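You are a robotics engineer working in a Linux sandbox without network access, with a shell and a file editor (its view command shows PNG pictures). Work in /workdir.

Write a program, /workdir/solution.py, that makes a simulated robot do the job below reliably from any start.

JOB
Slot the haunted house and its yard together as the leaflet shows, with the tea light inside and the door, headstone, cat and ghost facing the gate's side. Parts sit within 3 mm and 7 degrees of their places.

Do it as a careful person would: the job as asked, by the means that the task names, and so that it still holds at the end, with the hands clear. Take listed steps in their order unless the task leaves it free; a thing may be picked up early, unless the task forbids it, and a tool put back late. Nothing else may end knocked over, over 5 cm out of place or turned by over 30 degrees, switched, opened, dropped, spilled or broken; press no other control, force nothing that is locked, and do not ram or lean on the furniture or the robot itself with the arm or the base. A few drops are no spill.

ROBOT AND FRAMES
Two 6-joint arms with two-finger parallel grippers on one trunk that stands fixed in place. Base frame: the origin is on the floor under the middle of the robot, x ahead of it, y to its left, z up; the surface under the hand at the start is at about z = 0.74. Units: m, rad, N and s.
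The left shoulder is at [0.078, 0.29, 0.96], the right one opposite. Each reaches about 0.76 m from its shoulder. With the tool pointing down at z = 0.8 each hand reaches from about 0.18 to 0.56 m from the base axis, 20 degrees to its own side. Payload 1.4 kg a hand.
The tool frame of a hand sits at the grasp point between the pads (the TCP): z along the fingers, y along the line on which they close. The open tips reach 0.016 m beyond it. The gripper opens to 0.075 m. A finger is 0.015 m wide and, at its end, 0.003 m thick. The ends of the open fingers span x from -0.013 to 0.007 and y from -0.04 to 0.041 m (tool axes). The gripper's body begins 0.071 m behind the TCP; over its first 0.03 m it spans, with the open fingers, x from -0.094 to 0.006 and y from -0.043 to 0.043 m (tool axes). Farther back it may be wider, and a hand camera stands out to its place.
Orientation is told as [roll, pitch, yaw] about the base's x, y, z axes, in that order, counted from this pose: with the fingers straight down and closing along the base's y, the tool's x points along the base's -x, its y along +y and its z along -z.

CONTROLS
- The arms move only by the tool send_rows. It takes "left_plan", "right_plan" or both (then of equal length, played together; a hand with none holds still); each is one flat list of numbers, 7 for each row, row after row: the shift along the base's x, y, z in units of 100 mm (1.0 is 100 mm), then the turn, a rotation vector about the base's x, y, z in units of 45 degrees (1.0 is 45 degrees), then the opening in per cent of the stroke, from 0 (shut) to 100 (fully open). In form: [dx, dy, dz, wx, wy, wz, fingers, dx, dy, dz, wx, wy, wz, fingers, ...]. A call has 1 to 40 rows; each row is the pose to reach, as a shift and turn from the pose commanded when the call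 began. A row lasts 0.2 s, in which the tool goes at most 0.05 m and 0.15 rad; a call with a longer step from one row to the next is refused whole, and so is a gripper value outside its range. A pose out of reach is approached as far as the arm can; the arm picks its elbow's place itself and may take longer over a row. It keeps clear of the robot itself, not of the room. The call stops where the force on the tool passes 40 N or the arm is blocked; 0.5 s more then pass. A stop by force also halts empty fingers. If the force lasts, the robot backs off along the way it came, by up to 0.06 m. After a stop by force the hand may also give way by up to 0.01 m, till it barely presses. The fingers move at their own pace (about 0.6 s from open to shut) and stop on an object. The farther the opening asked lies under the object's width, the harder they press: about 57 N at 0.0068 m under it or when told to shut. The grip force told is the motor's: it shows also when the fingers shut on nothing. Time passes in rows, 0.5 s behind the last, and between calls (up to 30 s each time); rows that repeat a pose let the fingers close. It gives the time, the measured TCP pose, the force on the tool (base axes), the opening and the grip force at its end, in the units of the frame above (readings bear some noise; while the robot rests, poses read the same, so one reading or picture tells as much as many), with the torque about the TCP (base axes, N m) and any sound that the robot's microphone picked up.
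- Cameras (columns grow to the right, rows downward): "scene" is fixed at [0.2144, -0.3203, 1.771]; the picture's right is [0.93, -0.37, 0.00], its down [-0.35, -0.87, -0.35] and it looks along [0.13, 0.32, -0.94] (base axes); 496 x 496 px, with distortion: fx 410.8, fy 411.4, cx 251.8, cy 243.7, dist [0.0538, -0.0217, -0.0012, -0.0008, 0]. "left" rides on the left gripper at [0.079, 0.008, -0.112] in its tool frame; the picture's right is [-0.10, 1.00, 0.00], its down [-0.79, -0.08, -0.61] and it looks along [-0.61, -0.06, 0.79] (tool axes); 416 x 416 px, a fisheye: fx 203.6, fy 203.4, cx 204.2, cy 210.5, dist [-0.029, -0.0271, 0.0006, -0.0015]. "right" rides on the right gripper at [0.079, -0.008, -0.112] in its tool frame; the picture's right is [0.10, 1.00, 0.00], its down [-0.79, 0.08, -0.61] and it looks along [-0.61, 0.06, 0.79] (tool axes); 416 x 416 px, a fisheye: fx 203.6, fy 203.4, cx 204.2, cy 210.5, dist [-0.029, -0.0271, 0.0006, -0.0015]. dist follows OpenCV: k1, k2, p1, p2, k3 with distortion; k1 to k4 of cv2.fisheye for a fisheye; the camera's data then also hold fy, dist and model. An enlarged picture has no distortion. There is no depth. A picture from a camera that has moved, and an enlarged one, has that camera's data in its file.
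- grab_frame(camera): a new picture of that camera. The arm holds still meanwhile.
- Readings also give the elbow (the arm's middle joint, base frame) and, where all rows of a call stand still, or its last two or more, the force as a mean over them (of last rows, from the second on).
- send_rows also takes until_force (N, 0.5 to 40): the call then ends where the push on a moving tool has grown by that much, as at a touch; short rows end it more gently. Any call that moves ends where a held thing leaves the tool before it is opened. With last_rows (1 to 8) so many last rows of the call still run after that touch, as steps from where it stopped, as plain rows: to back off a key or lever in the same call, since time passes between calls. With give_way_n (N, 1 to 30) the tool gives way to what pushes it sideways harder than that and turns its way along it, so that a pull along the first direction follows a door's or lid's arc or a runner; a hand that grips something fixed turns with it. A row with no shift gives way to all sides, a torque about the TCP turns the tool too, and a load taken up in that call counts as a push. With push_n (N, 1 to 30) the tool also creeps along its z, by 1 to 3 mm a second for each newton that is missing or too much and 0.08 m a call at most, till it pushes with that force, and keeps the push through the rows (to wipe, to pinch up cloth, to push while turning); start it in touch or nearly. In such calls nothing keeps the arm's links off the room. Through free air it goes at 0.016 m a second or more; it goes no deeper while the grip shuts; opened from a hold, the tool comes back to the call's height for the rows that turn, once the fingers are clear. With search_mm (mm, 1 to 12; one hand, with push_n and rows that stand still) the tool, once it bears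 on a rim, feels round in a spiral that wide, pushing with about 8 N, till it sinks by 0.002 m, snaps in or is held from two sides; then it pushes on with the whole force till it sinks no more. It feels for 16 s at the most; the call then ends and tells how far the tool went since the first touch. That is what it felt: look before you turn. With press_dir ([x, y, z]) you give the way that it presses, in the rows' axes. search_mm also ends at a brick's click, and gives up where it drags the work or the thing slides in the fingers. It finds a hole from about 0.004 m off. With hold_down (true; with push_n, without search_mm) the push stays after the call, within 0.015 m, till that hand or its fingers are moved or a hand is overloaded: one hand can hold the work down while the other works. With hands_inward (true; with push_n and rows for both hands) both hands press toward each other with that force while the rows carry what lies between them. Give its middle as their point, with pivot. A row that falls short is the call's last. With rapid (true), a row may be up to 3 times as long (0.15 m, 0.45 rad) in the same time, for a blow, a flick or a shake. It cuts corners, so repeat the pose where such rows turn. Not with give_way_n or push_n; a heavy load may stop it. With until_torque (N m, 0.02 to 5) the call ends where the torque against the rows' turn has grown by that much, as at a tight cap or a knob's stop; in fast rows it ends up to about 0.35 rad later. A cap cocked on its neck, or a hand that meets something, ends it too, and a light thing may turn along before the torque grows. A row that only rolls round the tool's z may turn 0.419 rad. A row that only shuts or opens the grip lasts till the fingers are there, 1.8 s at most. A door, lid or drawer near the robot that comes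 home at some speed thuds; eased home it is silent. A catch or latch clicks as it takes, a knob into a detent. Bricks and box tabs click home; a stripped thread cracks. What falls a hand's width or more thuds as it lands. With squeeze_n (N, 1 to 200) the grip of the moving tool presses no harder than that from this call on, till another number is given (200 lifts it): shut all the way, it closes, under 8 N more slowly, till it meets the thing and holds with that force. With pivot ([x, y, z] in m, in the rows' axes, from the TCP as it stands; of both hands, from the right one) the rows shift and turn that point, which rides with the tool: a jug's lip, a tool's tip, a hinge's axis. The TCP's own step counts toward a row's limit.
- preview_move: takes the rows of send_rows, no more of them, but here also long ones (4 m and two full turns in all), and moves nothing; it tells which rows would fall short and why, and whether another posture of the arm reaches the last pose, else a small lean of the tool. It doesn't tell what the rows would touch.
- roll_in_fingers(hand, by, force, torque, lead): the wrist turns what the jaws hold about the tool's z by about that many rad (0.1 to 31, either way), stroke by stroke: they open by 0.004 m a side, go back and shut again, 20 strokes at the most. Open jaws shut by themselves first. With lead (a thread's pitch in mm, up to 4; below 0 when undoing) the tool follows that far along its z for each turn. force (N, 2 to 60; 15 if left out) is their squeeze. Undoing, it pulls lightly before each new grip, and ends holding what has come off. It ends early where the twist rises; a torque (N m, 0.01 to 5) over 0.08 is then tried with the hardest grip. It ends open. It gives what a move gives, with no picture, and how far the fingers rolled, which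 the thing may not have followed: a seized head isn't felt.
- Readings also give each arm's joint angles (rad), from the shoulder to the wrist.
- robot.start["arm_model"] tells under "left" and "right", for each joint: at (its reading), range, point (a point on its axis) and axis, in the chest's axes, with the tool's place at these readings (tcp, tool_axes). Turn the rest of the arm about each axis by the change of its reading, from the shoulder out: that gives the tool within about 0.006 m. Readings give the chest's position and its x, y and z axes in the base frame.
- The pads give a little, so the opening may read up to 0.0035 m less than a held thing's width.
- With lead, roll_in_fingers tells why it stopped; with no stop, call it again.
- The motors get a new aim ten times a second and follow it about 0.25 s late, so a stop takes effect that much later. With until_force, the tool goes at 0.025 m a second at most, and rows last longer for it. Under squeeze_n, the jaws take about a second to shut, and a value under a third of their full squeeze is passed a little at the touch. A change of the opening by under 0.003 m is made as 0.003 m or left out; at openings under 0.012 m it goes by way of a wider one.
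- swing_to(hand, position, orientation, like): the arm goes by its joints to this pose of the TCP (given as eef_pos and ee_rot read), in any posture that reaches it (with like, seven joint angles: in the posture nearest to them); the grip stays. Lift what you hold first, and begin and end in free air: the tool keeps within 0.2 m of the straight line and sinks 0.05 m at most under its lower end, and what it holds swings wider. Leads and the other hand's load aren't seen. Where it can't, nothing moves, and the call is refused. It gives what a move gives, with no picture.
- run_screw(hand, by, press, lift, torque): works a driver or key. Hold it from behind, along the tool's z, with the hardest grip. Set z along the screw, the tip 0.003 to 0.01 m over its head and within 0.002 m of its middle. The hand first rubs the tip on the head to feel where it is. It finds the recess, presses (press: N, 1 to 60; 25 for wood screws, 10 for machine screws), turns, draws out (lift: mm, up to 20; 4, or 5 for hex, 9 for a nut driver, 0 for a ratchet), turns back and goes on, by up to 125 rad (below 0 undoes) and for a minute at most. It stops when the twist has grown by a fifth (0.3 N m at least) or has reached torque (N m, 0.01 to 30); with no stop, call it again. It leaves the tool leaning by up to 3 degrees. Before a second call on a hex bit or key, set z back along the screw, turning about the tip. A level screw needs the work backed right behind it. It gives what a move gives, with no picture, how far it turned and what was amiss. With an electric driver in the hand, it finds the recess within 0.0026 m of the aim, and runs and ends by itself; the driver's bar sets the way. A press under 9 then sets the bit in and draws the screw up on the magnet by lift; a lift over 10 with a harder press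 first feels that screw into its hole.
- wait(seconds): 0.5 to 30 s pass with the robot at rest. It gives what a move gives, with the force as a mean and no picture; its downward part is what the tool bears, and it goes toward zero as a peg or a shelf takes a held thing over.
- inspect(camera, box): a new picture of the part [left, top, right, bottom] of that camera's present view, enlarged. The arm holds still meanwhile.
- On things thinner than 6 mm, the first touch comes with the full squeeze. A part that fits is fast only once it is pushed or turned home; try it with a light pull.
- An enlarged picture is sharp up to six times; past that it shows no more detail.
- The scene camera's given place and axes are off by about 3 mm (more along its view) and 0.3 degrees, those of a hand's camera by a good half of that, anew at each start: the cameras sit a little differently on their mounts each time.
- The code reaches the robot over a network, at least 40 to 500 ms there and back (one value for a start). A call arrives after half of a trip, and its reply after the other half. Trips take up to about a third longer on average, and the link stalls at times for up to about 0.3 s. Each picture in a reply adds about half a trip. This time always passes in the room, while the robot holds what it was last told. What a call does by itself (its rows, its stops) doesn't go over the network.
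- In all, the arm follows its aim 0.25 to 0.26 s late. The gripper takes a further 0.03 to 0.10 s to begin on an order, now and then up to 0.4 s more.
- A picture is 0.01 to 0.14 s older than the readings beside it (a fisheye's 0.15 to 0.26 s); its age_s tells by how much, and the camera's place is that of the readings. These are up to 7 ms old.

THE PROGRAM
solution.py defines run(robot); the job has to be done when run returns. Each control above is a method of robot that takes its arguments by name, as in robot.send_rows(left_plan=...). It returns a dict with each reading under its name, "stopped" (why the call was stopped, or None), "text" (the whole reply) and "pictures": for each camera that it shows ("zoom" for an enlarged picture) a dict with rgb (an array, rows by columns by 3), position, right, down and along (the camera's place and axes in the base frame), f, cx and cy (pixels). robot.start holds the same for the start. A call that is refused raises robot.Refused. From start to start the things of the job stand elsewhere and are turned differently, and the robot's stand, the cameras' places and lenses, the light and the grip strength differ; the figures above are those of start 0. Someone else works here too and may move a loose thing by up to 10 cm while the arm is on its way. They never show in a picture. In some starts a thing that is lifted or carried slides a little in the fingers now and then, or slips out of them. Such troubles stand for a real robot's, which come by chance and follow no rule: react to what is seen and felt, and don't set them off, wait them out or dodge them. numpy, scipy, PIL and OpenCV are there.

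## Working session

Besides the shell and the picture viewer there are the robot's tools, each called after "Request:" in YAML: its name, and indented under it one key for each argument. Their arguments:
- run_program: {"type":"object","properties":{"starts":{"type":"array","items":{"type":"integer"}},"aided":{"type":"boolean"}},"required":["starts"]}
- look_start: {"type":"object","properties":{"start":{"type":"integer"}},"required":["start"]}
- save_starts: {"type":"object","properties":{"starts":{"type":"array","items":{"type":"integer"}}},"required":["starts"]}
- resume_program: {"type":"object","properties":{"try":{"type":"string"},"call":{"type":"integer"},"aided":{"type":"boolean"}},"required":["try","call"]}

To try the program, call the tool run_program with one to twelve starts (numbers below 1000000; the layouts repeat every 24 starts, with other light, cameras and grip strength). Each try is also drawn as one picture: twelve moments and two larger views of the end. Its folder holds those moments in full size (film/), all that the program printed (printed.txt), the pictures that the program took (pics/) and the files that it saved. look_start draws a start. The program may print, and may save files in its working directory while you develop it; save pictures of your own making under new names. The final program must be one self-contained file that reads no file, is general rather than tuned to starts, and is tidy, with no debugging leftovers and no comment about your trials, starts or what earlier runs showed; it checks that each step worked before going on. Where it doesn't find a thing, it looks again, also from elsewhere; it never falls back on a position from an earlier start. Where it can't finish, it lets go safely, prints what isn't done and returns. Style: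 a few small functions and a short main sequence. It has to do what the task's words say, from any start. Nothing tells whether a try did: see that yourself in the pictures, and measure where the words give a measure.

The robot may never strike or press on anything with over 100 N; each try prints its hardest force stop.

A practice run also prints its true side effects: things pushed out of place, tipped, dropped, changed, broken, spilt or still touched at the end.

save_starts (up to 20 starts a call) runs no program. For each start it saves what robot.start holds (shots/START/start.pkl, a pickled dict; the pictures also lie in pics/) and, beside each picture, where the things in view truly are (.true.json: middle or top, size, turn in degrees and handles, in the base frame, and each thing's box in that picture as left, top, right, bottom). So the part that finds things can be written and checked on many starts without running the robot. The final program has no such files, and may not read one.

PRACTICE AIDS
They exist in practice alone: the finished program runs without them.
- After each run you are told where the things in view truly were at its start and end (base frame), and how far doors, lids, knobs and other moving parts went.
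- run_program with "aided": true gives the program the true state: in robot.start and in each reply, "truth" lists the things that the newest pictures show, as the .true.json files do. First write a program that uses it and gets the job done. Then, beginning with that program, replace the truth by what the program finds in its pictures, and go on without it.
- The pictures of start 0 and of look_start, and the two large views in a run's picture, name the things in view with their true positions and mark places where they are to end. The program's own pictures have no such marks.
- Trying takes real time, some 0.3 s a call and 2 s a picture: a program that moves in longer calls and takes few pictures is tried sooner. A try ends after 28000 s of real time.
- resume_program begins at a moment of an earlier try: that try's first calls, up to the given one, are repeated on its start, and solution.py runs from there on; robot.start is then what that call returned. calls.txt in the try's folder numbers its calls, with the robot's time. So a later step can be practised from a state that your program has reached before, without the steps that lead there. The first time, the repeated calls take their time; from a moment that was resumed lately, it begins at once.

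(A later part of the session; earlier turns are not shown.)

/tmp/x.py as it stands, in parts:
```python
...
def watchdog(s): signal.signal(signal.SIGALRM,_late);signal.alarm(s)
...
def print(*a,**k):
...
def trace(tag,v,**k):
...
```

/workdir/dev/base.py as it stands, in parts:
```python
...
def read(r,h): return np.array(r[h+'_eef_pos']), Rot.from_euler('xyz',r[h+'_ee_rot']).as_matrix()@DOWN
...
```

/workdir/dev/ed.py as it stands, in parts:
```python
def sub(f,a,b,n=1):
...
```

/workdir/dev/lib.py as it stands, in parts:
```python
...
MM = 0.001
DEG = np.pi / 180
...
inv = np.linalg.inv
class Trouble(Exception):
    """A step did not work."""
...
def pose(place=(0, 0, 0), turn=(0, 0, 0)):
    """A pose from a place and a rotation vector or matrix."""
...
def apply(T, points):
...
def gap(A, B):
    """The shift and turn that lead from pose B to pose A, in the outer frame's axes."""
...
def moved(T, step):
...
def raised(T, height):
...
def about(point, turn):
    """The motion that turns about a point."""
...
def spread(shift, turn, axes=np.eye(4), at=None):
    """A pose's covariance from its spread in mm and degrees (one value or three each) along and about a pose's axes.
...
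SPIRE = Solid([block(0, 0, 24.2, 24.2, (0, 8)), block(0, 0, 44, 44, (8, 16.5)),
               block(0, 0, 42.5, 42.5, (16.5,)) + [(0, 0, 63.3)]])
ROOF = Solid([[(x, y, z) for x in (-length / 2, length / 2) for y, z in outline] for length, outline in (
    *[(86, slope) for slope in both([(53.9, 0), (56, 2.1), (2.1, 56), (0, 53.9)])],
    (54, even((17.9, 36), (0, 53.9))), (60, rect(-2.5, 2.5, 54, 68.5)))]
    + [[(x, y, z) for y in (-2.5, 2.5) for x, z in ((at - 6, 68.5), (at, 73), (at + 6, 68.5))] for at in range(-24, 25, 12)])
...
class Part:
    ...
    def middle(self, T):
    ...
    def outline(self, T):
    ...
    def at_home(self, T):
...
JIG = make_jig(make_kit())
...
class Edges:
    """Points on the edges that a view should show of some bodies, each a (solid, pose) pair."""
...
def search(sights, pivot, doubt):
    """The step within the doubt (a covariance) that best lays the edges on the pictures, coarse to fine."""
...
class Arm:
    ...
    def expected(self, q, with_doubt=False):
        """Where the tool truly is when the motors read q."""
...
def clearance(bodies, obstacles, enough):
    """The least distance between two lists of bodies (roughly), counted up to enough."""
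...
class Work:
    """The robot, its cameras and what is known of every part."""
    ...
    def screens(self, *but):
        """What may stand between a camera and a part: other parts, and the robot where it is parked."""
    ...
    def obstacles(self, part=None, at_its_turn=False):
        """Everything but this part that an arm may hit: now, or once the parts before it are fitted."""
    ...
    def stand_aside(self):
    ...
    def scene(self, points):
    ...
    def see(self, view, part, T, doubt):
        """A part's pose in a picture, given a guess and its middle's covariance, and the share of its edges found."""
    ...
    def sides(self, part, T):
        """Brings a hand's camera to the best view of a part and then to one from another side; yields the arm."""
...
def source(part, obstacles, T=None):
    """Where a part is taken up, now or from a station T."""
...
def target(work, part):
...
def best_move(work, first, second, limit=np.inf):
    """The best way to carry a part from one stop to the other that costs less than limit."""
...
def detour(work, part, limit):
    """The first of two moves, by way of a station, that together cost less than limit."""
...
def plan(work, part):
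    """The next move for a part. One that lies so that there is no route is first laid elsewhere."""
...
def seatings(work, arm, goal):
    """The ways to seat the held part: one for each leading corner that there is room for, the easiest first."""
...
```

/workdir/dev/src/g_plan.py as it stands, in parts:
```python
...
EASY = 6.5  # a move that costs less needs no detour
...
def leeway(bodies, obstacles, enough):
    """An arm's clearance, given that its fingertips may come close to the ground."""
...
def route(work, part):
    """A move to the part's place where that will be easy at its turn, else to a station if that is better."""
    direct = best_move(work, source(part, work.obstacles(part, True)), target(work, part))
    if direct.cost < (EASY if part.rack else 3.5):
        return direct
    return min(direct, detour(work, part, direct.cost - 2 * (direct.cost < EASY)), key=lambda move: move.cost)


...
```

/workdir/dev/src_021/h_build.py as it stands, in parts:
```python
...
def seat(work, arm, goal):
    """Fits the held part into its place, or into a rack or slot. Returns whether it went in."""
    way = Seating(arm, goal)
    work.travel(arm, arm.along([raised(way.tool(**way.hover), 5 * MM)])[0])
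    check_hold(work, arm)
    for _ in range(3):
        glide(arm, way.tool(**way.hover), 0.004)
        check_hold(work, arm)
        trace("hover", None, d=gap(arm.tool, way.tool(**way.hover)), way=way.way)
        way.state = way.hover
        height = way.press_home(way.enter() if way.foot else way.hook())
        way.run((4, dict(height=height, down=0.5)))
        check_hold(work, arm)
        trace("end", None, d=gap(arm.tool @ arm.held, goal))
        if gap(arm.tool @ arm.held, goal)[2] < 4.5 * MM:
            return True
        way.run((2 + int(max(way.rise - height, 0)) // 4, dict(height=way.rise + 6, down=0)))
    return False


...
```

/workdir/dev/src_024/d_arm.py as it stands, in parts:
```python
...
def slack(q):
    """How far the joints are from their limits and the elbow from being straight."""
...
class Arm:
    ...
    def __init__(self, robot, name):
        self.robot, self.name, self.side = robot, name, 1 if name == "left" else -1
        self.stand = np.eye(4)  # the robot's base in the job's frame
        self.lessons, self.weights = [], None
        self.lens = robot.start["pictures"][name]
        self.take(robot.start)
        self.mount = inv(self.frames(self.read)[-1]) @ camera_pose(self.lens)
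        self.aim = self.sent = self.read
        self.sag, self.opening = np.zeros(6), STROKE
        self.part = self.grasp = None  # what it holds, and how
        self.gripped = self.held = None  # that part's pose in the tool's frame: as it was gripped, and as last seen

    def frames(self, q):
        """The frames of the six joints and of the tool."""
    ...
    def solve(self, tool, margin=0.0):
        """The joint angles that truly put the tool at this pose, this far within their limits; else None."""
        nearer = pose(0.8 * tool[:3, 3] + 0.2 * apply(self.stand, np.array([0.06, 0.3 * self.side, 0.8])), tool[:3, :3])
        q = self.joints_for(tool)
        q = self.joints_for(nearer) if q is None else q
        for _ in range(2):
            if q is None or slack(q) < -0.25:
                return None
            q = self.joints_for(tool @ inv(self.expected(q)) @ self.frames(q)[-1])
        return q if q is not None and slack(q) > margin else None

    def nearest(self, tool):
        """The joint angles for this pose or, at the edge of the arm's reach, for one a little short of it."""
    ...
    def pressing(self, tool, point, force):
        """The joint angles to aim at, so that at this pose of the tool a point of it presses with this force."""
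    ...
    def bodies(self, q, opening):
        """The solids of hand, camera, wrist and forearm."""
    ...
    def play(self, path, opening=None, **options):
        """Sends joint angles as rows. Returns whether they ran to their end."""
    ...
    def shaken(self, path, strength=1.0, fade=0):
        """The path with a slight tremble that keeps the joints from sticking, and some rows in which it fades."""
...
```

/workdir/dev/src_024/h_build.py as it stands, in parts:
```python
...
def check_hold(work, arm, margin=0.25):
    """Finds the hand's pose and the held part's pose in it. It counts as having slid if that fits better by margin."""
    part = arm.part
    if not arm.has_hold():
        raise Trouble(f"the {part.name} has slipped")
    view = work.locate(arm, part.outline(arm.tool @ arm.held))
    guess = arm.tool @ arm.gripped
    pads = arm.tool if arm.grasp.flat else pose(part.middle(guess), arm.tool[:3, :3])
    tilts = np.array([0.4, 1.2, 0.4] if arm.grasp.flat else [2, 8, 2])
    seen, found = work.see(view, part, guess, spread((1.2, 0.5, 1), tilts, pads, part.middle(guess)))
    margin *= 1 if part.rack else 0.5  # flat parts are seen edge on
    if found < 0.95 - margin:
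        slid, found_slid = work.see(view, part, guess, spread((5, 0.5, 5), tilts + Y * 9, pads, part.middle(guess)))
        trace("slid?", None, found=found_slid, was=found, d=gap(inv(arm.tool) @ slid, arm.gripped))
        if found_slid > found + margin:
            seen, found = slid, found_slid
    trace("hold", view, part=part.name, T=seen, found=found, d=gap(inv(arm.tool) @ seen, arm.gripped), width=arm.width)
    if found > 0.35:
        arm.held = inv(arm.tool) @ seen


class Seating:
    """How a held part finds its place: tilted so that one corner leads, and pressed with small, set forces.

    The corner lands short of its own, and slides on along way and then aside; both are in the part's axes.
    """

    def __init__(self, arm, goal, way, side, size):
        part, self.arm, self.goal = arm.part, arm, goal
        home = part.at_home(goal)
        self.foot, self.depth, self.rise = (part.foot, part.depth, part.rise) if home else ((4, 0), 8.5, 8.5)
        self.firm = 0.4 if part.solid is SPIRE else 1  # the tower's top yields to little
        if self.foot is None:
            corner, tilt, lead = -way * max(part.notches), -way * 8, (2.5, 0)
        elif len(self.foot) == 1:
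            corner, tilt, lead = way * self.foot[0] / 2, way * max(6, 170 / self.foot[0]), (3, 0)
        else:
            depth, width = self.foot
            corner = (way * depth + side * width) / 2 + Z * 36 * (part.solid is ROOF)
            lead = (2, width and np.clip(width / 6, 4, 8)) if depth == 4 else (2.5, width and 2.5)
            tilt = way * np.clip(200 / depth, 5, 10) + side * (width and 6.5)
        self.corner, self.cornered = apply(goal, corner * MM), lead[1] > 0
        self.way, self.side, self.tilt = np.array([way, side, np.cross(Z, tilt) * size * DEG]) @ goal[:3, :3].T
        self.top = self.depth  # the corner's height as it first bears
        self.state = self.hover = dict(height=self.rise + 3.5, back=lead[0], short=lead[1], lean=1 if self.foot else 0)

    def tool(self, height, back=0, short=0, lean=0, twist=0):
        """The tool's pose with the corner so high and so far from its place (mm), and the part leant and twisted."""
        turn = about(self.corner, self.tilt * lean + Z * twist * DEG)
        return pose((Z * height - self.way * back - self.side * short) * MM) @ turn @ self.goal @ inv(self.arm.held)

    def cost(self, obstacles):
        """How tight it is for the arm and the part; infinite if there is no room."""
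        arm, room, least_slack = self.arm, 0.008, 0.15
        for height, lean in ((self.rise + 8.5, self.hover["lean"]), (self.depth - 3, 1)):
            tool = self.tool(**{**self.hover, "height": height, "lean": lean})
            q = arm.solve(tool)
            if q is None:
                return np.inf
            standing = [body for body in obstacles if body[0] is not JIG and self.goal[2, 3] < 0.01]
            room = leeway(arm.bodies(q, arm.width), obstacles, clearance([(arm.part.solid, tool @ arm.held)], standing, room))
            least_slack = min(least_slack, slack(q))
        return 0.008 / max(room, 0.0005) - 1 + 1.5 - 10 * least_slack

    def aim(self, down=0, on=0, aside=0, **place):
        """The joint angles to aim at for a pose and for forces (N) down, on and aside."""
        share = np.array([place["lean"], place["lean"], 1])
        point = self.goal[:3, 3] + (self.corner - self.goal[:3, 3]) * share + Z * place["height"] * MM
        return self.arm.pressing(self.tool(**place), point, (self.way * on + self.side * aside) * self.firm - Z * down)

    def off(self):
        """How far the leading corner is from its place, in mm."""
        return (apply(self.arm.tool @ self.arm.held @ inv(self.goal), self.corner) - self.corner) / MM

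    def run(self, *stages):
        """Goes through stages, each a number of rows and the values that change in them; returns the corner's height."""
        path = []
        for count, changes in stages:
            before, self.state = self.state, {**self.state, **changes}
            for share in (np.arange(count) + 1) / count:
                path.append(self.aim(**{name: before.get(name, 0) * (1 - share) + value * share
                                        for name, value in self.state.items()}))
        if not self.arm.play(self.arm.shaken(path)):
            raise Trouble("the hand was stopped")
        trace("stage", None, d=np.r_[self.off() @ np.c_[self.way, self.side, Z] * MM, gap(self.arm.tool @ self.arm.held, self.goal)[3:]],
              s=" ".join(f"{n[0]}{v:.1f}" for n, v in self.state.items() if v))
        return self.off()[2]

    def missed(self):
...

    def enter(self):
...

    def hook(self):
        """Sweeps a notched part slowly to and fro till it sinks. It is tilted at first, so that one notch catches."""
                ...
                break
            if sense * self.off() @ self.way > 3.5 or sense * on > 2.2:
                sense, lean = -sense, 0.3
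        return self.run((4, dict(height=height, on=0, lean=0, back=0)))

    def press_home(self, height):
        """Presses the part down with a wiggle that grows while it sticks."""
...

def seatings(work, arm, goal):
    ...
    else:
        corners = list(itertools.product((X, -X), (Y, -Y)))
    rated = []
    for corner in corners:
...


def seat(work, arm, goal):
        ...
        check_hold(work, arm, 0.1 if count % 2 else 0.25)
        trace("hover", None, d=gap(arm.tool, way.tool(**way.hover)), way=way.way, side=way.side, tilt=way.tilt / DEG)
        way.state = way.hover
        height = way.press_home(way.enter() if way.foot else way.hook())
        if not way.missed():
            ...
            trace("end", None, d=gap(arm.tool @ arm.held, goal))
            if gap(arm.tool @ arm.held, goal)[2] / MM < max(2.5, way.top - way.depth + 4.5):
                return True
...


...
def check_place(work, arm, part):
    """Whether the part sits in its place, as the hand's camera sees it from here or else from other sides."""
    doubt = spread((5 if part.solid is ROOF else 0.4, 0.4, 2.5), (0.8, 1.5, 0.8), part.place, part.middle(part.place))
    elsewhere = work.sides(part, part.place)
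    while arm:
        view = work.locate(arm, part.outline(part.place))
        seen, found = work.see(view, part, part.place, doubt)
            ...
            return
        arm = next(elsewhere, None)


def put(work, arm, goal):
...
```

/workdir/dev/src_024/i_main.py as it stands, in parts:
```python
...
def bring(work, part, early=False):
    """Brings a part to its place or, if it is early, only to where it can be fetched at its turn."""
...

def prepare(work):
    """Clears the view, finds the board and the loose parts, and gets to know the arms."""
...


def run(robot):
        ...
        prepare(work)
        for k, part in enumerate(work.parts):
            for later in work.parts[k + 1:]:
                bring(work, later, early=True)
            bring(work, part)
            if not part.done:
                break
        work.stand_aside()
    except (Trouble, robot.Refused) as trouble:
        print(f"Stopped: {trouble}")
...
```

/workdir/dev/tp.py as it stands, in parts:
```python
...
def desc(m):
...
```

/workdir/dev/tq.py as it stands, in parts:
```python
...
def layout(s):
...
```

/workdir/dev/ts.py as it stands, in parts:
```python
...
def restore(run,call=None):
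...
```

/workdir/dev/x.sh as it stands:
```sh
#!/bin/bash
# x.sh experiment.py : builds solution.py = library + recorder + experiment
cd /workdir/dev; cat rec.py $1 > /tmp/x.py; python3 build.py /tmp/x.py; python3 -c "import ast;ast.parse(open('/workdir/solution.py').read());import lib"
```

```bash
cd /workdir/dev; cat > tu.py <<'E'
from tq import *
for s in (0,7,12,1):
    w=layout(s);P={p.name:p for p in w.parts}
    for n in ('ghost','cat','trunk','tree top'):
        p=P[n];t0=time.time();d=best_move(w,source(p,w.obstacles(p,True)),target(w,p));m=detour(w,p,d.cost)
        print(s,n,desc(d),'|',m.arm and (desc(m),np.round(m.goal[:2,3]*1000)),round(time.time()-t0,1))
E
timeout 280 python3 tu.py; cd ../runs;  sh(){ echo "== $1 $2"; awk -v P="part=$2" '/MOVE/{p=index($0,P)>0} p' 024_start$1/trace.txt | grep -E "MOVE|grip|hold|hover|stage|end|after|!!" | cut -c6-130 | sed 's/ width=0.0.*//; s/  */ /g' | head -$3; }; sh 7 ghost 34; sh 1 "door" 26
```

```text
0 ghost  3.2rF 20  38 | (' 1.5lF 20  38', array([-78., -78.])) 12.1
0 cat  2.8lF 40  46 | (' 2.5lF 20  38', array([-78., -80.])) 27.2
0 trunk  0.9rF 20  66 | None 4.1
0 tree top  2.7rF 20 100 | None 5.3
7 ghost  5.0lF 20  46 | (' 1.9lF  0  38', array([-78.,  98.])) 24.9
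7 cat  2.9lF 40  46 | (' 2.5lF 10  38', array([-78., -80.])) 14.7
7 trunk  1.1lF 30  66 | None 3.5
7 tree top  3.3rF 40 100 | (' 3.0rF 20  88', array([-78.,  91.])) 21.4
12 ghost  6.2lF 30  46 | (' 2.2lF 20  38', array([-78., -78.])) 17.9
12 cat  2.9lF 40  46 | None 3.2
12 trunk  3.3lF 60  66 | None 5.9
12 tree top  4.7rF 50  94 | None 8.1
1 ghost  2.2rF 20  38 | (' 1.4lF 30  38', array([-78., -78.])) 12.6
1 cat  2.8lF 40  46 | (' 2.4rF 10  38', array([-78., -80.])) 26.8
1 trunk  0.6rF 20  66 | None 1.5
1 tree top  2.3rF 10 100 | None 4.4
== 7 ghost
c335 MOVE part=ghost arm=right cost=5 z=0,0.3,-0.9 at=0,0,38 w=4 to=-30,-106,4
c341 grip 0.1 0.6 3.8 0.3 -0.1 -0.1 width=4
c345 hold -0.8 1.2 -0.6 0.0 -0.1 0.3 #89 cam 0.93 2.7 found=0.7
c347 hold -0.2 1.2 -0.6 -0.0 0.1 0.3 #90 cam 0.92 1.4 found=0.7
c347 hover 1.1 0.6 -0.1 -0.3 0.0 0.1 way=-1,0,0 side=0,1,0 tilt=-6,-10,0
c348 stage 0.7 -5.9 6.9 -6.5 -9.7 0.1 s=h9.0 b2.0 s4.0 l1.0 d2.5
c349 stage 2.5 -5.1 7.6 -6.5 -9.7 -0.0 s=h9.0 s4.0 l1.0 d2.5 o0.8
c350 stage 5.4 -5.4 7.8 -6.8 -9.4 0.3 s=h9.0 s4.0 l1.0 d2.5 o1.5
c351 stage 9.9 -6.7 7.8 -7.0 -8.3 0.5 s=h9.0 s4.0 l1.0 d2.5 o2.2
c352 stage 3.2 -5.3 14.7 -6.9 -9.3 0.0 s=h16.0 s4.0 l1.0
c354 hold 0.6 1.1 -0.3 -0.0 0.2 0.2 #91 cam 0.95 0.7 found=0.69
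c354 hover -1.1 -0.8 0.2 -0.1 0.3 0.3 way=-1,0,0 side=0,-1,0 tilt=6,-10,0
c355 stage 2.1 -0.8 6.6 6.3 -9.2 -0.1 s=h9.0 b2.0 s4.0 l1.0 d2.5
c356 stage 4.8 -0.8 6.7 6.2 -9.2 -0.3 s=h9.0 s4.0 l1.0 d2.5 o0.8
c357 stage 8.1 -0.7 6.5 6.2 -8.4 0.1 s=h9.0 s4.0 l1.0 d2.5 o1.5
c358 stage 3.0 -3.6 13.9 6.2 -9.2 -0.1 s=h16.0 s4.0 l1.0
c360 hold -0.8 1.2 -0.6 -0.0 -0.1 0.3 #92 cam 0.93 0.4 found=0.65
c360 hover 0.5 1.4 0.4 0.1 0.0 -0.2 way=-1,0,0 side=0,1,0 tilt=-6,-10,0
c361 stage 0.7 -5.3 6.5 -6.5 -9.5 0.1 s=h9.0 b2.0 s4.0 l1.0 d2.5
c362 stage 1.7 -5.2 6.6 -6.3 -9.8 0.4 s=h9.0 s4.0 l1.0 d2.5 o0.8
c363 stage 2.4 -5.5 7.5 -6.6 -9.7 0.2 s=h9.0 s4.0 l1.0 d2.5 o1.5
c364 stage 3.2 -5.5 7.5 -6.6 -9.5 0.2 s=h9.0 s4.0 l1.0 d2.5 o2.2
c365 stage 2.1 2.7 6.7 -5.6 -9.7 0.2 s=h7.5 l1.0 d2.5 o1.5 a2.0
c366 stage 0.6 -0.3 5.9 0.1 0.1 0.1 s=h6.7 d3.5
c367 stage 1.4 0.1 -0.4 0.5 0.0 0.2 s=h3.9 d4.0
c368 stage 0.7 -0.1 -0.1 0.3 0.1 0.1 s=h-0.4 d0.5
c369 hold 1.7 0.8 -7.6 0.0 3.0 0.1 #93 cam 0.92 1.1 found=0.85
c369 end 0.7 -5.1 6.0 -2.9 -0.1 0.2
c370 stage -0.7 -3.8 12.3 -1.0 -0.1 -0.1 s=h16.0
c372 hold 0.6 1.1 -0.3 -0.0 0.2 0.2 #94 cam 0.94 0.4 found=0.76
c372 hover 1.7 3.5 -4.7 3.1 -0.1 0.7 way=-1,0,0 side=0,-1,0 tilt=6,-10,0
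c373 stage 0.6 -1.1 6.0 6.1 -9.5 -0.2 s=h9.0 b2.0 s4.0 l1.0 d2.5
c374 stage 2.1 -1.5 6.3 6.2 -9.8 -0.0 s=h9.0 s4.0 l1.0 d2.5 o0.8
c375 stage 1.7 -0.6 6.4 6.1 -9.7 -0.1 s=h9.0 s4.0 l1.0 d2.5 o1.5
== 1 door
c105 MOVE part=door wall arm=left cost=0.37 z=0,-0.3,-0.9 at=0,0,85 w=4 to=8,10,4
c111 grip 1.1 -0.4 2.1 -0.2 -0.3 -0.2 width=3
c114 hold 2.0 2.6 -0.2 -0.3 1.0 0.4 #35 cam 0.94 0.9 found=0.8
c116 hold -0.1 2.7 0.0 -0.5 0.2 0.4 #36 cam 1.00 0.4 found=0.73
c116 hover 0.2 -1.6 -0.4 -0.8 -0.1 0.2 way=1,0,0 side=0,1,0 tilt=-6,10,0
c117 stage -1.9 -5.0 6.3 -6.0 9.7 -0.2 s=h9.0 b2.0 s8.0 l1.0 d2.5
c118 stage 0.7 -5.1 6.6 -6.0 9.9 -0.4 s=h9.0 s8.0 l1.0 d2.5 o0.8
c119 stage 1.9 -4.7 5.9 -6.0 9.7 -0.4 s=h9.0 s8.0 l1.0 d2.5 o1.5
c120 stage 3.0 -4.0 5.8 -6.0 9.4 -0.7 s=h9.0 s8.0 l1.0 d2.5 o2.2
c121 stage 1.8 3.2 4.9 -6.0 9.6 -0.2 s=h5.8 l1.0 d2.5 o1.5 a2.0
c122 stage 0.0 0.8 3.3 -0.0 -0.0 -0.4 s=h4.9 d3.5
c123 stage -0.5 0.2 3.2 0.1 -0.4 -0.5 s=h1.3 d4.0
c124 stage -0.0 0.5 3.1 -0.0 -0.2 -0.4 s=h1.2 d5.0
c125 stage -0.4 0.4 2.6 0.3 -0.0 -0.6 s=h1.1 d6.0
c126 stage 1.0 -0.4 4.2 -0.1 -0.1 -0.1 s=h2.6 d0.5
c127 hold 2.1 2.7 -0.2 -0.3 1.0 0.3 #37 cam 0.99 1.2 found=0.89
c127 end -0.1 1.4 3.2 0.8 0.1 -0.3
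c128 stage -1.6 1.4 11.7 0.4 0.0 -0.4 s=h16.0
c130 hold 2.0 2.6 -0.2 -0.3 1.0 0.4 #38 cam 0.97 0.3 found=0.78
c130 hover -1.0 0.4 -0.3 0.2 -0.0 0.1 way=-1,0,0 side=0,1,0 tilt=-6,-10,0
c131 stage 0.5 -4.3 6.0 -6.0 -9.7 -0.2 s=h9.0 b2.0 s8.0 l1.0 d2.5
c132 stage 2.3 -5.1 5.7 -6.1 -9.6 -0.4 s=h9.0 s8.0 l1.0 d2.5 o0.8
c133 stage 2.8 -5.4 5.5 -6.1 -9.4 -0.2 s=h9.0 s8.0 l1.0 d2.5 o1.5
c134 stage 3.4 -5.7 5.5 -6.2 -9.3 -0.4 s=h9.0 s8.0 l1.0 d2.5 o2.2
c135 stage 2.8 2.8 5.1 -6.0 -9.8 -0.6 s=h5.5 l1.0 d2.5 o1.5 a2.0
c136 stage 1.2 3.0 3.0 0.3 0.2 -0.3 s=h5.1 d3.5
```

```bash
cd /workdir/runs;  sh(){ echo "== $1 $2"; awk -v P="part=$2" '/MOVE/{p=index($0,P)>0} p' 024_start$1/trace.txt | grep -E "MOVE|grip|hold|hover|stage|end|after|!!" | cut -c6-130 | sed 's/ width=0.0.*//; s/  */ /g' | sed -n "$3"p; }; sh 1 "door" 27,50; sh 12 "tea" 1,32; sh 5 trunk 14,42
```

```text
== 1 door
c137 stage 1.3 2.2 3.0 0.1 0.2 -0.3 s=h1.0 d4.0
c138 stage 2.2 1.9 2.5 0.4 0.4 -0.3 s=h1.0 d5.0
c139 stage 1.7 1.6 2.3 0.2 0.4 -0.5 s=h0.5 d6.0
c140 stage 0.7 1.8 3.3 0.3 0.1 -0.1 s=h2.3 d0.5
c141 hold 2.3 2.6 -0.2 -0.3 1.1 0.3 #39 cam 0.99 1.0 found=0.78
c141 end 0.3 2.0 3.3 0.4 0.1 -0.0
c142 stage -0.6 0.8 15.3 0.2 0.0 -0.3 s=h16.0
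c144 hold 0.4 2.6 -0.0 -0.5 0.4 0.3 #40 cam 0.97 1.0 found=0.74
c144 hover 0.7 -0.9 3.1 -1.1 -0.1 -0.1 way=-1,0,0 side=0,-1,0 tilt=6,-10,0
c145 stage -2.4 -5.7 11.6 6.2 -10.3 -0.2 s=h9.0 b2.0 s8.0 l1.0 d2.5
c146 stage 1.6 -7.3 10.4 6.2 -9.8 -0.4 s=h9.0 s8.0 l1.0 d2.5 o0.8
c147 stage 3.0 -10.8 5.9 7.1 -9.6 -0.7 s=h9.0 s8.0 l1.0 d2.5 o1.5
c148 stage 2.4 2.3 5.5 6.0 -9.7 -0.5 s=h5.9 l1.0 d2.5 o1.5 a2.0
c149 stage 1.0 -0.1 3.6 -0.1 0.1 -0.5 s=h5.5 d3.5
c150 stage 1.6 0.2 2.5 -0.1 0.2 -0.4 s=h1.6 d4.0
c151 stage 1.7 0.6 3.3 0.0 -0.1 -0.3 s=h2.5 d0.5
c152 hold 2.4 2.6 -0.2 -0.3 1.2 0.3 #41 cam 0.96 1.8 found=0.79
c152 end 0.3 1.7 3.3 0.7 -0.1 -0.2
c155 after 0.2 0.0 -0.2 -0.1 0.1 0.1 #42 cam 0.97 0.7 found=0.92
== 12 tea
c43 MOVE part=tea light arm=right cost=2 z=0.3,0,-0.9 at=-3,0,26 w=36 to=38,10,4
c49 grip -0.2 0.3 -1.5 -0.2 -0.1 -0.1 width=34
c52 hold 0.2 -1.2 0.2 0.1 0.3 -0.0 #19 cam 0.94 3.5 found=0.71
c54 hold 0.3 -1.2 -0.1 0.2 -0.0 -0.0 #20 cam 0.99 0.6 found=0.71
c54 hover 0.9 -0.5 1.7 0.1 -0.5 -0.1 way=-0.5,0.9,0 side=-0.9,-0.5,0 tilt=-5,-3,0
c55 stage -4.1 2.9 6.9 -5.8 -2.6 0.2 s=h9.0 b3.0 l1.0 d2.5
c56 stage 1.5 0.4 6.0 -5.1 -2.7 0.0 s=h9.0 l1.0 d2.5 o0.8
c57 stage 2.5 0.2 4.7 -4.8 -2.7 -0.0 s=h9.0 l1.0 d2.5 o1.5
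c58 stage 3.3 0.2 3.7 -4.6 -2.6 0.1 s=h4.7 l1.0 d2.5 o2.5
c59 stage -0.3 0.6 2.5 -0.1 0.0 0.1 s=h3.7 d3.5
c60 stage -0.6 0.4 2.3 0.1 0.1 -0.1 s=h0.5 d4.0
c61 stage -0.3 -0.4 3.8 0.0 -0.0 0.1 s=h2.3 d0.5
c62 hold 0.1 -1.0 0.4 -0.0 0.1 0.1 #21 cam 0.99 0.6 found=0.67
c62 end 0.6 0.9 3.3 0.2 0.1 0.2
c63 stage -0.2 1.2 11.3 -0.2 0.6 0.1 s=h16.0
c65 hold 0.1 -1.1 0.3 0.1 -0.1 0.0 #22 cam 0.98 1.5 found=0.77
c65 hover 0.2 -1.3 -0.1 -0.2 -0.0 -0.0 way=0.5,-0.9,0 side=0.9,0.5,0 tilt=5,3,0
c66 stage -3.6 -2.9 7.3 4.9 3.5 0.1 s=h9.0 b3.0 l1.0 d2.5
c67 stage 2.1 -0.1 3.0 4.9 3.1 -0.4 s=h9.0 l1.0 d2.5 o0.8
c68 stage 3.9 0.2 3.0 4.7 2.8 -0.4 s=h3.0 l1.0 d2.5 o2.5
c69 stage 0.1 0.1 2.4 -0.1 0.2 0.0 s=h3.0 d3.5
c70 stage -0.3 -0.6 1.8 -0.2 0.4 -0.2 s=h0.4 d4.0
c71 stage 0.5 -0.0 2.8 -0.1 0.2 -0.0 s=h1.8 d0.5
c72 hold -0.4 -1.1 0.0 -0.0 -1.3 0.0 #23 cam 0.99 0.9 found=0.8
c72 end 0.9 0.5 3.8 0.6 -0.9 0.1
c73 stage -0.4 -0.7 12.7 -0.0 0.2 0.1 s=h16.0
c75 hold 0.4 -1.2 -0.1 0.2 0.2 -0.0 #24 cam 0.96 1.4 found=0.7
c75 hover -0.1 1.6 2.2 -0.9 1.1 0.2 way=-0.5,0.9,0 side=-0.9,-0.5,0 tilt=-5,-3,0
c76 stage -3.7 0.8 6.5 -5.2 -2.9 0.2 s=h9.0 b3.0 l1.0 d2.5
c77 stage 1.3 0.6 3.3 -4.8 -2.9 -0.1 s=h9.0 l1.0 d2.5 o0.8
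c78 stage 3.0 0.3 3.2 -4.8 -2.8 0.0 s=h3.3 l1.0 d2.5 o2.5
c79 stage 0.1 0.7 2.4 -0.0 0.2 -0.0 s=h3.2 d3.5
== 5 trunk
c56 end 0.3 -1.9 0.9 0.0 -0.3 -0.3
c310 MOVE part=trunk arm=left cost=0.56 z=0,-0.3,-0.9 at=0,0,66 w=4 to=42,100,4
c319 grip 1.7 -0.3 1.5 -0.3 -0.2 0.1 width=4
c322 hold -1.5 -0.1 0.9 -0.2 -1.6 0.0 #82 cam 0.95 1.7 found=0.83
c324 hold -1.6 -0.1 1.0 -0.1 -1.6 0.1 #83 cam 0.94 1.6 found=0.8
c324 hover -0.8 -0.7 2.7 0.0 -0.1 -0.1 way=1,0,0 side=0,1,0 tilt=-6,10,0
c325 stage -2.8 -4.2 5.4 -6.2 10.1 -0.3 s=h9.0 b2.0 s4.0 l1.0 d2.5
c326 stage 6.1 -3.1 7.3 -6.2 8.7 -0.8 s=h9.0 s4.0 l1.0 d2.5 o0.8
c327 stage 0.9 -3.4 13.3 -6.2 9.9 0.3 s=h16.0 s4.0 l1.0
c329 hold -1.5 -0.1 1.0 -0.2 -1.6 -0.1 #84 cam 0.95 1.1 found=0.84
c329 hover -0.1 -1.1 -0.1 0.1 0.0 0.1 way=-1,0,0 side=0,1,0 tilt=-6,-10,0
c330 stage 2.3 -2.9 6.9 -6.3 -9.3 0.0 s=h9.0 b2.0 s4.0 l1.0 d2.5
c331 stage 4.2 -4.0 6.9 -6.5 -9.5 -0.2 s=h9.0 s4.0 l1.0 d2.5 o0.8
c332 stage 9.1 -3.3 6.5 -6.2 -8.5 -0.1 s=h9.0 s4.0 l1.0 d2.5 o1.5
c333 stage 3.8 -3.0 11.1 -6.2 -9.1 0.2 s=h16.0 s4.0 l1.0
c335 hold -1.6 -0.1 0.9 -0.2 -1.6 -0.1 #85 cam 0.91 1.8 found=0.77
c335 hover -0.4 -0.3 -0.5 -0.1 0.1 -0.1 way=-1,0,0 side=0,-1,0 tilt=6,-10,0
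c336 stage 1.4 -6.7 5.0 6.9 -9.3 -0.1 s=h9.0 b2.0 s4.0 l1.0 d2.5
c337 stage 2.5 -4.6 4.9 6.6 -9.7 -0.4 s=h9.0 s4.0 l1.0 d2.5 o0.8
c338 stage 3.3 -4.7 4.7 6.5 -9.4 -0.3 s=h9.0 s4.0 l1.0 d2.5 o1.5
c339 stage 5.3 -5.5 4.2 6.7 -9.2 -0.3 s=h9.0 s4.0 l1.0 d2.5 o2.2
c340 stage 3.0 1.6 1.5 6.2 -9.5 -0.5 s=h4.2 l1.0 d2.5 o1.5 a2.0
c341 stage 1.3 -0.5 -1.2 -0.2 0.2 -0.3 s=h1.5 d3.5
c342 stage 2.1 0.6 -0.4 -0.0 0.4 -0.2 s=h-1.2 d0.5
c343 hold -1.5 -0.0 1.0 -0.2 -1.5 0.0 #86 cam 0.91 1.8 found=0.84
c343 end 0.1 -0.8 -0.6 -0.1 0.1 -0.3
c346 after -0.2 -0.0 -0.9 -0.2 -0.1 -0.0 #87 cam 0.94 0.9 found=0.82
```

```bash
cd /workdir/runs; python3 - <<'E'
import glob,re,collections,numpy as np
ok=collections.defaultdict(list);bad=[]
for f in sorted(glob.glob('02[234]_*/trace.txt')):
    L=open(f).read().split('\n');part=None
    for i,l in enumerate(L):
        t=l.split()
        if len(t)<3: continue
        if t[2]=='MOVE': part=re.search('part=(.*) arm',l)[1]
        if t[2]=='end':
            nx=L[i+1].split()
            if len(nx)>5 and nx[2]=='after': ok[part].append(float(t[5])-0*float(nx[5]))
            elif len(nx)>2 and nx[2]=='stage': bad.append((part[:6],float(t[5])))
for p,v in ok.items(): print(p,np.sort(v))
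print(bad)
E
```

```text
tea light [-0.1 -0.   0.3  0.3  0.5  1.   1.4  1.4  1.9  2.1  2.4  3.4]
stone gable [-2.2 -1.4 -1.1 -0.9 -0.5 -0.4 -0.2 -0.1  0.1  0.3  0.4  1.5]
door wall [-4.5 -2.3 -1.7 -0.8 -0.3 -0.3  0.1  0.5  0.6  0.6  0.7  3.3]
right window wall [-1.2 -0.3 -0.2 -0.2 -0.1 -0.   0.   0.1  0.2  0.3  0.4  0.7]
left window wall [-0.9 -0.8 -0.6 -0.6 -0.5 -0.4 -0.4 -0.2 -0.1  0.1  0.4  1.9]
roof [-2.6 -0.9 -0.6 -0.6 -0.6 -0.6 -0.5 -0.5 -0.5 -0.4 -0.4 -0.4 -0.4 -0.4
 -0.4 -0.4 -0.4 -0.3 -0.1  0.1  0.8]
tower [-0.3 -0.2 -0.1  0.1  0.2  0.3  0.3  0.4  0.6  0.7  0.8]
spire [-0.4  0.3  1.1  1.1  1.3  1.4  1.5  1.6  1.6  1.8  2.1]
trunk [-1.9 -0.6 -0.6 -0.5 -0.2 -0.1  0.1  0.6]
tree top [-0.6  0.1  0.2  0.3  0.4  0.5  0.8  0.9  1.1  1.3  1.4  1.7]
ghost [-0.1  0.1  0.2  0.3  0.4  0.5  0.7  0.7  0.9  1.2  1.2  2.4]
cat [-0.1 -0.1  0.   0.3  0.3  0.4  0.4  0.5  0.6  0.6  0.7  0.9]
cross [0.1 0.1 0.2 0.3 0.3 0.4 0.4 0.5 0.7 0.7 0.8 0.9]
headstone [-1.  -0.8  0.   0.   0.   0.1  0.2  0.3  0.3  0.4  0.5  0.6]
orange pumpkin [-0.7 -0.2  0.2  0.2  0.3  0.8  0.8  0.8  1.7  2.1  2.6]
gate [0.2 0.3 0.9 1.2 1.4 1.5 1.7 1.8 1.9 1.9 3.  3.1]
right fence [0.3 0.6 0.7 0.9 1.  1.3 1.4 1.5 1.5 1.7 1.7 2. ]
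left fence [0.2 0.3 0.5 0.6 0.7 0.8 0.8 0.8 0.9 0.9 1.1 1.4]
yellow pumpkin [-0.4 -0.3  0.1  0.4  0.4  0.6  0.7  1.3  2.4  2.6]
[('right ', 30.7), ('door w', 6.2), ('door w', 6.6), ('door w', 6.4), ('tree t', 11.9), ('door w', 3.2), ('door w', 3.3), ('roof', 13.7), ('roof', 14.5), ('roof', 14.4), ('left f', 8.5), ('tea li', 3.3), ('tea li', 3.8), ('roof', 14.8), ('roof', 11.6), ('tree t', 36.8), ('left f', 8.4), ('right ', 10.0), ('roof', 12.8), ('ghost', 6.0), ('right ', 10.5), ('left f', 8.8), ('gate', 2.5), ('left f', 7.7)]
```

```bash
cd /workdir/dev; python3 - <<'E'
from ed import sub
s=open('src/h_build.py').read()
i=s.index('class Seating:');j=s.index('    def hook(self)')
s=s[:i]+'''class Seating:
    """How a held part finds its place: tilted so that one corner leads, and pressed with small, set forces.

    The part leans along way and is canted toward side; both are in its own axes. The corner lands short of its own,
    and slides on along way and then aside.
    """

    def __init__(self, arm, goal, way, side, size):
        part, self.arm, self.goal = arm.part, arm, goal
        home = part.at_home(goal)
        self.foot, self.depth, self.rise = (part.foot, part.depth, part.rise) if home else ((4, 0), 8.5, 8.5)
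        self.firm = 0.4 if part.solid is SPIRE else 1  # the tower's top yields to little
        if self.foot is None:
            corner, tilts, lead = -way * max(part.notches), (-8, 0), (2.5, 0)
        elif len(self.foot) == 1:
            corner, tilts, lead = way * self.foot[0] / 2, (max(6, 170 / self.foot[0]), 0), (3, 0)
        elif part.solid is ROOF:
            corner, tilts, lead = way * self.foot[0] / 2 + Z * 36, (14, 0), (6, 0)
        else:
            depth, width = self.foot
            corner, tilts, lead = (way * depth + side * width) / 2, (np.clip(200 / depth, 5, 10), 6.5), (2.5, 2.5)
            if depth == 4:
                tilts, lead = (10, width and np.clip(180 / width, 6.5, 9)), (2, width and np.clip(width / 6, 4, 8))
        self.corner, self.cornered, self.tilts = apply(goal, corner * MM), lead[1] > 0, np.multiply(tilts, size * DEG)
        self.way, self.side = np.array([way, side]) @ goal[:3, :3].T
        self.top = self.depth  # the corner's height as it first bears
        self.state = self.hover = dict(height=self.rise + 3.5, back=lead[0], short=lead[1], lean=bool(self.foot), cant=1)

    def tool(self, height, back, short, lean, cant, twist=0):
        """The tool's pose with the corner so high and so far from its place (mm), and the part tilted and twisted."""
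        tilt = self.way * self.tilts[0] * lean + self.side * self.tilts[1] * cant
        turn = about(self.corner, np.cross(Z, tilt) + Z * twist * DEG)
        return pose((Z * height - self.way * back - self.side * short) * MM) @ turn @ self.goal @ inv(self.arm.held)

    def cost(self, obstacles):
        """How tight it is for the arm and the part; infinite if there is no room."""
        arm, room, least_slack = self.arm, 0.01, 0.15
        for height, lean in ((self.rise + 8.5, self.hover["lean"]), (self.depth - 3, 1)):
            tool = self.tool(**{**self.hover, "height": height, "lean": lean})
            q = arm.solve(tool)
            if q is None:
                return np.inf
            standing = [body for body in obstacles if body[0] is not JIG and self.goal[2, 3] < 0.01]
            room = leeway(arm.bodies(q, arm.width), obstacles, clearance([(arm.part.solid, tool @ arm.held)], standing, room))
            least_slack = min(least_slack, slack(q))
        return 0.01 / max(room, 0.0005) - 1 + 1.5 - 10 * least_slack

    def aim(self, down=0, on=0, aside=0, **place):
        """The joint angles to aim at for a pose and for forces (N) down, on and aside."""
        point, out = self.corner + Z * place["height"] * MM, self.corner - self.goal[:3, 3]
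        for axis, tilt in ((self.way, place["lean"]), (self.side, place["cant"])):
            point = point - axis * (out @ axis) * (1 - tilt)
        return self.arm.pressing(self.tool(**place), point, (self.way * on + self.side * aside) * self.firm - Z * down)

    def off(self):
        """How far the leading corner is from its place, in mm: on, aside and up."""
        corner = apply(self.arm.tool @ self.arm.held @ inv(self.goal), self.corner)
        return np.array([self.way, self.side, Z]) @ (corner - self.corner) / MM

    def run(self, *stages):
        """Goes through stages, each a number of rows and the values that change in them; returns the corner's height."""
        path = []
        for count, changes in stages:
            before, self.state = self.state, {**self.state, **changes}
            for share in (np.arange(count) + 1) / count:
                path.append(self.aim(**{name: before.get(name, 0) * (1 - share) + value * share
                                        for name, value in self.state.items()}))
        if not self.arm.play(self.arm.shaken(path)):
            raise Trouble("the hand was stopped")
        trace("stage", None, d=np.r_[self.off() * MM, gap(self.arm.tool @ self.arm.held, self.goal)[3:]],
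              s=" ".join(f"{n[0]}{v:.1f}" for n, v in self.state.items() if v))
        return self.off()[2]

    def sunk(self):
        return self.off()[2] < self.top - 1.4

    def missed(self):
        """Whether the corner has slid past its place."""
        return not self.sunk() and max(self.off()[:2]) > 6

    def enter(self):
        """Sets the corner in, slides it home and rights the part there."""
        height = self.run((2, dict(height=self.depth)), (3, dict(down=2.5)), (3, {}))
        self.top, sway = np.clip(height, self.depth - 3.5, self.depth + 4), 1.2 * (len(self.foot) == 1)
        for on in (0.7, 1.4, 2.1):
            if not self.sunk() and self.off()[0] < 1.3:
                height = self.run((4, dict(on=on, back=0, twist=1, aside=sway)), (4, dict(twist=-1, aside=-sway)),
                                  (2, dict(twist=0, aside=0)))
        if not self.missed():
            thin = self.foot[0] == 4  # a leaning tab would wedge in its slot
            on = 0.6 if thin else 1.5 if self.cornered else 2.5 if self.sunk() else 1.2
            height = self.run((4, dict(height=height, back=0, on=on, lean=0.15 if thin else 1)),
                              (5, dict(short=0, aside=2 * self.cornered)),
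                              (3, dict(twist=1.5)), (3, dict(twist=-1.5)), (2, dict(twist=0)))
        if not self.missed():
            height = self.run((2, dict(height=height, down=3.5)), (7, dict(lean=0, cant=0, on=min(on, 1.5))),
                              (2, dict(twist=1.5)), (3, dict(twist=-1.5)), (2, dict(twist=0, on=0, aside=0)))
        return self.press_home(height)

    def bridge(self):
        """Lowers the roof's leading rib inside its gable and leans it on that, so that the other rib clears its own."""
        low = self.depth + 3 - self.foot[0] * self.tilts[0]
        self.run((5, dict(height=low)), (2, {}))
        self.run((6, dict(back=0, on=0.4)), (2, {}))
        self.run((8, dict(lean=0, back=-1.5, height=min(low, 8))), (3, dict(height=3)), (4, dict(back=0, on=0)), (4, {}))
        return self.run((3, dict(back=np.clip(self.off()[0], -2, 2))), (3, dict(height=0)), (3, dict(down=1.5)))

'''+s[j:]
open('src/h_build.py','w').write(s)
sub('h_build.py','if sense * self.off() @ self.way > 3.5','if sense * self.off()[0] > 3.5')
sub('h_build.py','return self.run((4, dict(height=height, on=0, lean=0, back=0)))','return self.press_home(self.run((4, dict(height=height, on=0, lean=0, back=0))))')
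sub('h_build.py','height = way.press_home(way.enter() if way.foot else way.hook())','height = way.bridge() if arm.part.solid is ROOF else way.enter() if way.foot else way.hook()')
sub('h_build.py','tilt=way.tilt / DEG','tilt=way.tilts / DEG')
sub('h_build.py','/ MM < max(2.5, way.top - way.depth + 4.5):','< 4.5 * MM:')
sub('h_build.py','''    else:
        corners = list(itertools.product((X, -X), (Y, -Y)))''','''    else:
        corners = list(itertools.product((X, -X), (Y,) if part.solid is ROOF else (Y, -Y)))''')
# the jaws' middle
sub('d_arm.py','''        self.gripped = self.held = None  # that part's pose in the tool's frame: as it was gripped, and as last seen
''','''        self.gripped = self.held = None  # that part's pose in the tool's frame: as it was gripped, and as last seen
        self.middles = [0.0]  # where along the tool's y the camera has seen the jaws' middle
''')
sub('h_build.py','''    guess = arm.tool @ arm.gripped
''','''    guess = arm.tool @ pose(Y * np.median(arm.middles)) @ arm.gripped
    aside = 0.3 + 2 / len(arm.middles)
''')
sub('h_build.py','spread((1.2, 0.5, 1), tilts','spread((1.2, aside, 1), tilts')
sub('h_build.py','spread((5, 0.5, 5), tilts','spread((5, aside, 5), tilts')
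sub('h_build.py','''        arm.held = inv(arm.tool) @ seen
''','''        arm.held = inv(arm.tool) @ seen
    if found > 0.65:
        arm.middles.append((arm.held @ arm.grasp.tool)[1, 3])
''')
sub('g_plan.py','''    if direct.cost < (EASY if part.rack else 3.5):''','''    if direct.cost < (4.5 if part.rack else 3.5):''')
sub('i_main.py','''def prepare(work):''','''def review(work):
    """Looks over the finished work with the scene camera, and from near at each part that seems to have been moved."""
    work.stand_aside()
    view = work.scene(np.vstack([part.outline(part.place) for part in work.parts]))
    for part in work.parts:
        shown = len(Edges(view, [(part.solid, part.place)], [(*body, MM) for body in work.screens(part)]).points)
        seen, found = work.see(view, part, part.place, spread((2.5, 1, 0.3), 0.5))
        off = np.linalg.norm(part.middle(seen) - part.middle(part.place))
        trace("review", view if part.solid is ROOF else None, part=part.name, shown=shown, found=found, d=gap(seen, part.place))
        if shown > 0.15 * len(part.solid.points) and (found < 0.25 or (part.solid is ROOF and off > 2 * MM)):
            check_place(work, None, part)


def prepare(work):''')
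sub('h_build.py','''    elsewhere = work.sides(part, part.place)
    while arm:
''','''    for arm in itertools.chain([arm] if arm else [], work.sides(part, part.place)):
''')
sub('h_build.py','''            return
        arm = next(elsewhere, None)
''','''            return
''')
sub('i_main.py','''        for k, part in enumerate(work.parts):
            for later in work.parts[k + 1:]:
                bring(work, later, early=True)
            bring(work, part)
            if not part.done:
                break
        work.stand_aside()
''','''        for _ in range(2):
            if build(work):
                review(work)
            if all(part.done for part in work.parts):
                break
        work.stand_aside()
''')
sub('i_main.py','''def review(work):''','''def build(work):
    """Fits the parts in the leaflet's order. Returns whether all went in."""
    for k, part in enumerate(work.parts):
        for later in work.parts[k + 1:]:
            bring(work, later, early=True)
        bring(work, part)
        if not part.done:
            return False
    return True


def review(work):''')
E
grep -n "slipped" -B12 -A6 ../runs/020_start12/trace.txt | cut -c1-140 | head -50
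```

```text
(no output)
```

```bash
cd /workdir/dev; grep -n "no longer held" -B14 -A3 ../runs/020_start12/trace.txt | cut -c1-140 | head -30; cat > go.py <<'E'
def _run(robot):
    work = Work(robot)
    prepare(work)
    for k, part in enumerate(work.parts):
        for later in work.parts[k + 1:]:
            bring(work, later, early=True)
        bring(work, part)
        if not part.done:
            print('GIVE UP',part.name); part.done=True; part.place=part.pose if part.pose is not None else part.place
    review(work)
    if not all(p.done for p in work.parts):
        print('REVIEW',[p.name for p in work.parts if not p.done]); build(work)
    work.stand_aside()
watchdog(2000)
E
./x.sh go.py; cat > tu.py <<'E'
from ts import *
from tp import desc
import lib
lib.trace=lambda *a,**k:0
for run,names in (('024_2',('roof','ghost','right window wall','tower','orange pumpkin','left fence')),):
  calls=[(int(l.split()[1][1:]),l.split('part=')[1].split(' arm')[0]) for l in open(f'/workdir/runs/{run.replace("_","_start")}/trace.txt') if ' MOVE ' in l]
  for n in names:
    w,P=restore(run,[c for c,m in calls if m==n][-1]);p=P[n];m=plan(w,p);arm=m.arm
    arm.aim=arm.solve(raised(m.start@m.grasp.tool,.022));arm.part=p;arm.grasp=m.grasp;arm.held=inv(m.grasp.tool);arm.width=m.grasp.width
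    def play(path,*a,**k): arm.aim=arm.read=path[-1];arm.tool=arm.expected(arm.read);return True
    arm.play=play
    S=seatings(w,arm,m.goal);way=S[0]
    h=way.bridge() if n=='roof' else way.enter() if way.foot else way.hook()
    print(n,desc(m),[(np.round(s.way[:2]).tolist(),np.round(s.tilts/DEG).tolist(),round(s.cost(w.obstacles()),1)) for s in S],round(h,1))
E
timeout 250 python3 tu.py
```

```text
50- 173 c86 after   0.1  -0.3   0.7   0.5   0.5   0.0 #30 cam 0.98 0.5 found=0.88
51- 173 c86 MOVE  part=stone gable arm=left cost=4 z=0.6,0,-0.8 at=-6,0,83 w=71 to=68,10,4
52- 185 c91 pre    -0.2  -0.1   0.4   0.1   4.8  -0.0 #31 cam 0.99 2.3 found=0.83
53- 187 c93 pre    -0.1  -0.1   0.1   0.0  -0.3   0.1 #32 cam 0.97 0.5 found=0.75
54- 194 c95 grip   -1.5   0.3  -1.7  -0.1  -0.0  -0.2 width=0
55-!! stone gable: the fingers missed the stone gable
56- 198 c99 wide  #33 cam 0.90 1.0
57- 199 c100 spot  #34 part=stone gable score=0.9 at=179,130,55
58- 200 c100 MOVE  part=stone gable arm=left cost=4.2 z=0.8,0,-0.6 at=-7,0,82 w=71 to=68,10,4
59- 201 c102 pre    -0.7   0.2  -0.1  -0.1   0.2   0.4 #35 cam 0.99 1.0 found=0.78
60- 203 c104 pre    -0.1   0.1  -0.1  -0.0   0.1  -0.4 #36 cam 0.95 0.5 found=0.8
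61- 207 c106 grip   -0.1  -1.4   1.5  -0.0  -0.1   0.0 width=70
62-!! The left arm was stopped: stopped in row 5 (left hand): the held thing left the tool; the commanded pose is now the measured one
63-!! stone gable: the hand was stopped
64:!! stone gable: it is no longer held
65- 215 c113 overview #37
66- 216 c114 spot  #38 part=stone gable score=0 at=188,102,2
67- 217 c115 spot  #39 part=stone gable score=0.19 at=-176,202,2
--
281- 673 c417 hold    0.1   0.6  -1.0  -0.0   0.1  -0.1 #147 cam 0.70 0.9 found=0.8 width=0.0033
282- 673 c417 end     0.1   0.1   0.6  -0.1  -0.1  -0.0
283- 676 c419 MOVE  part=roof arm=left cost=2.6 z=0.9,0,-0.3 at=-10,0,68 w=5 to=38,10,59
284- 679 c421 pre     0.2   0.6   0.8   0.1   0.3   0.3 #148 cam 0.75 2.2 found=0.82
285- 683 c425 grip   -0.1  -0.9   1.6  -0.2  -0.3  -0.1 width=3
286-!! roof: there is no free way
287-!! roof: there is no free way
288- 696 c428 slid?  -1.2   0.2   2.0   0.1   0.1   0.1 found=0.7
289- 696 c428 hold   -0.3   0.3   0.3   0.1  -0.1   0.2 #149 cam 0.80 1.3 found=0.7 width=0.0033
290- 696 c428 lower  -0.9   0.6  25.1   0.4   0.1  -0.3
291- 703 c431 slid? -17.3   0.1   5.0  -0.0 -11.1   0.1 found=0.57
roof  1.2rF 40  72 [([-1.0, 0.0], [14.0, 0.0], 0.0), ([1.0, 0.0], [6.0, 0.0], np.float64(0.5))] -9.1
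ghost  1.4rF 50  38 [([-1.0, 0.0], [10.0, 9.0], 0.0), ([-1.0, 0.0], [10.0, 9.0], 0.0), ([1.0, 0.0], [10.0, 9.0], np.float64(0.1)), ([1.0, 0.0], [4.0, 4.0], np.float64(0.5))] -23.5
right window wall  3.6lF 30  66 [([1.0, -0.0], [-8.0, 0.0], 0.0), ([1.0, -0.0], [-8.0, 0.0], 0.0), ([-1.0, 0.0], [-8.0, 0.0], inf)] -16.5
tower  2.6rF 60  93 [([1.0, 0.0], [6.0, 6.0], 0.0), ([1.0, 0.0], [6.0, 6.0], 0.0), ([-1.0, 0.0], [6.0, 6.0], 0.0), ([-1.0, 0.0], [6.0, 6.0], 0.0)] -41.6
orange pumpkin  3.4rE 50  25 [([-1.0, 0.0], [11.0, 0.0], np.float64(0.3)), ([1.0, -0.0], [7.0, 0.0], np.float64(1.5))] -49.9
left fence  0.2lF  0  34 [([-1.0, 0.0], [10.0, 6.0], np.float64(0.0)), ([1.0, 0.0], [10.0, 6.0], np.float64(0.2))] -12.0
```

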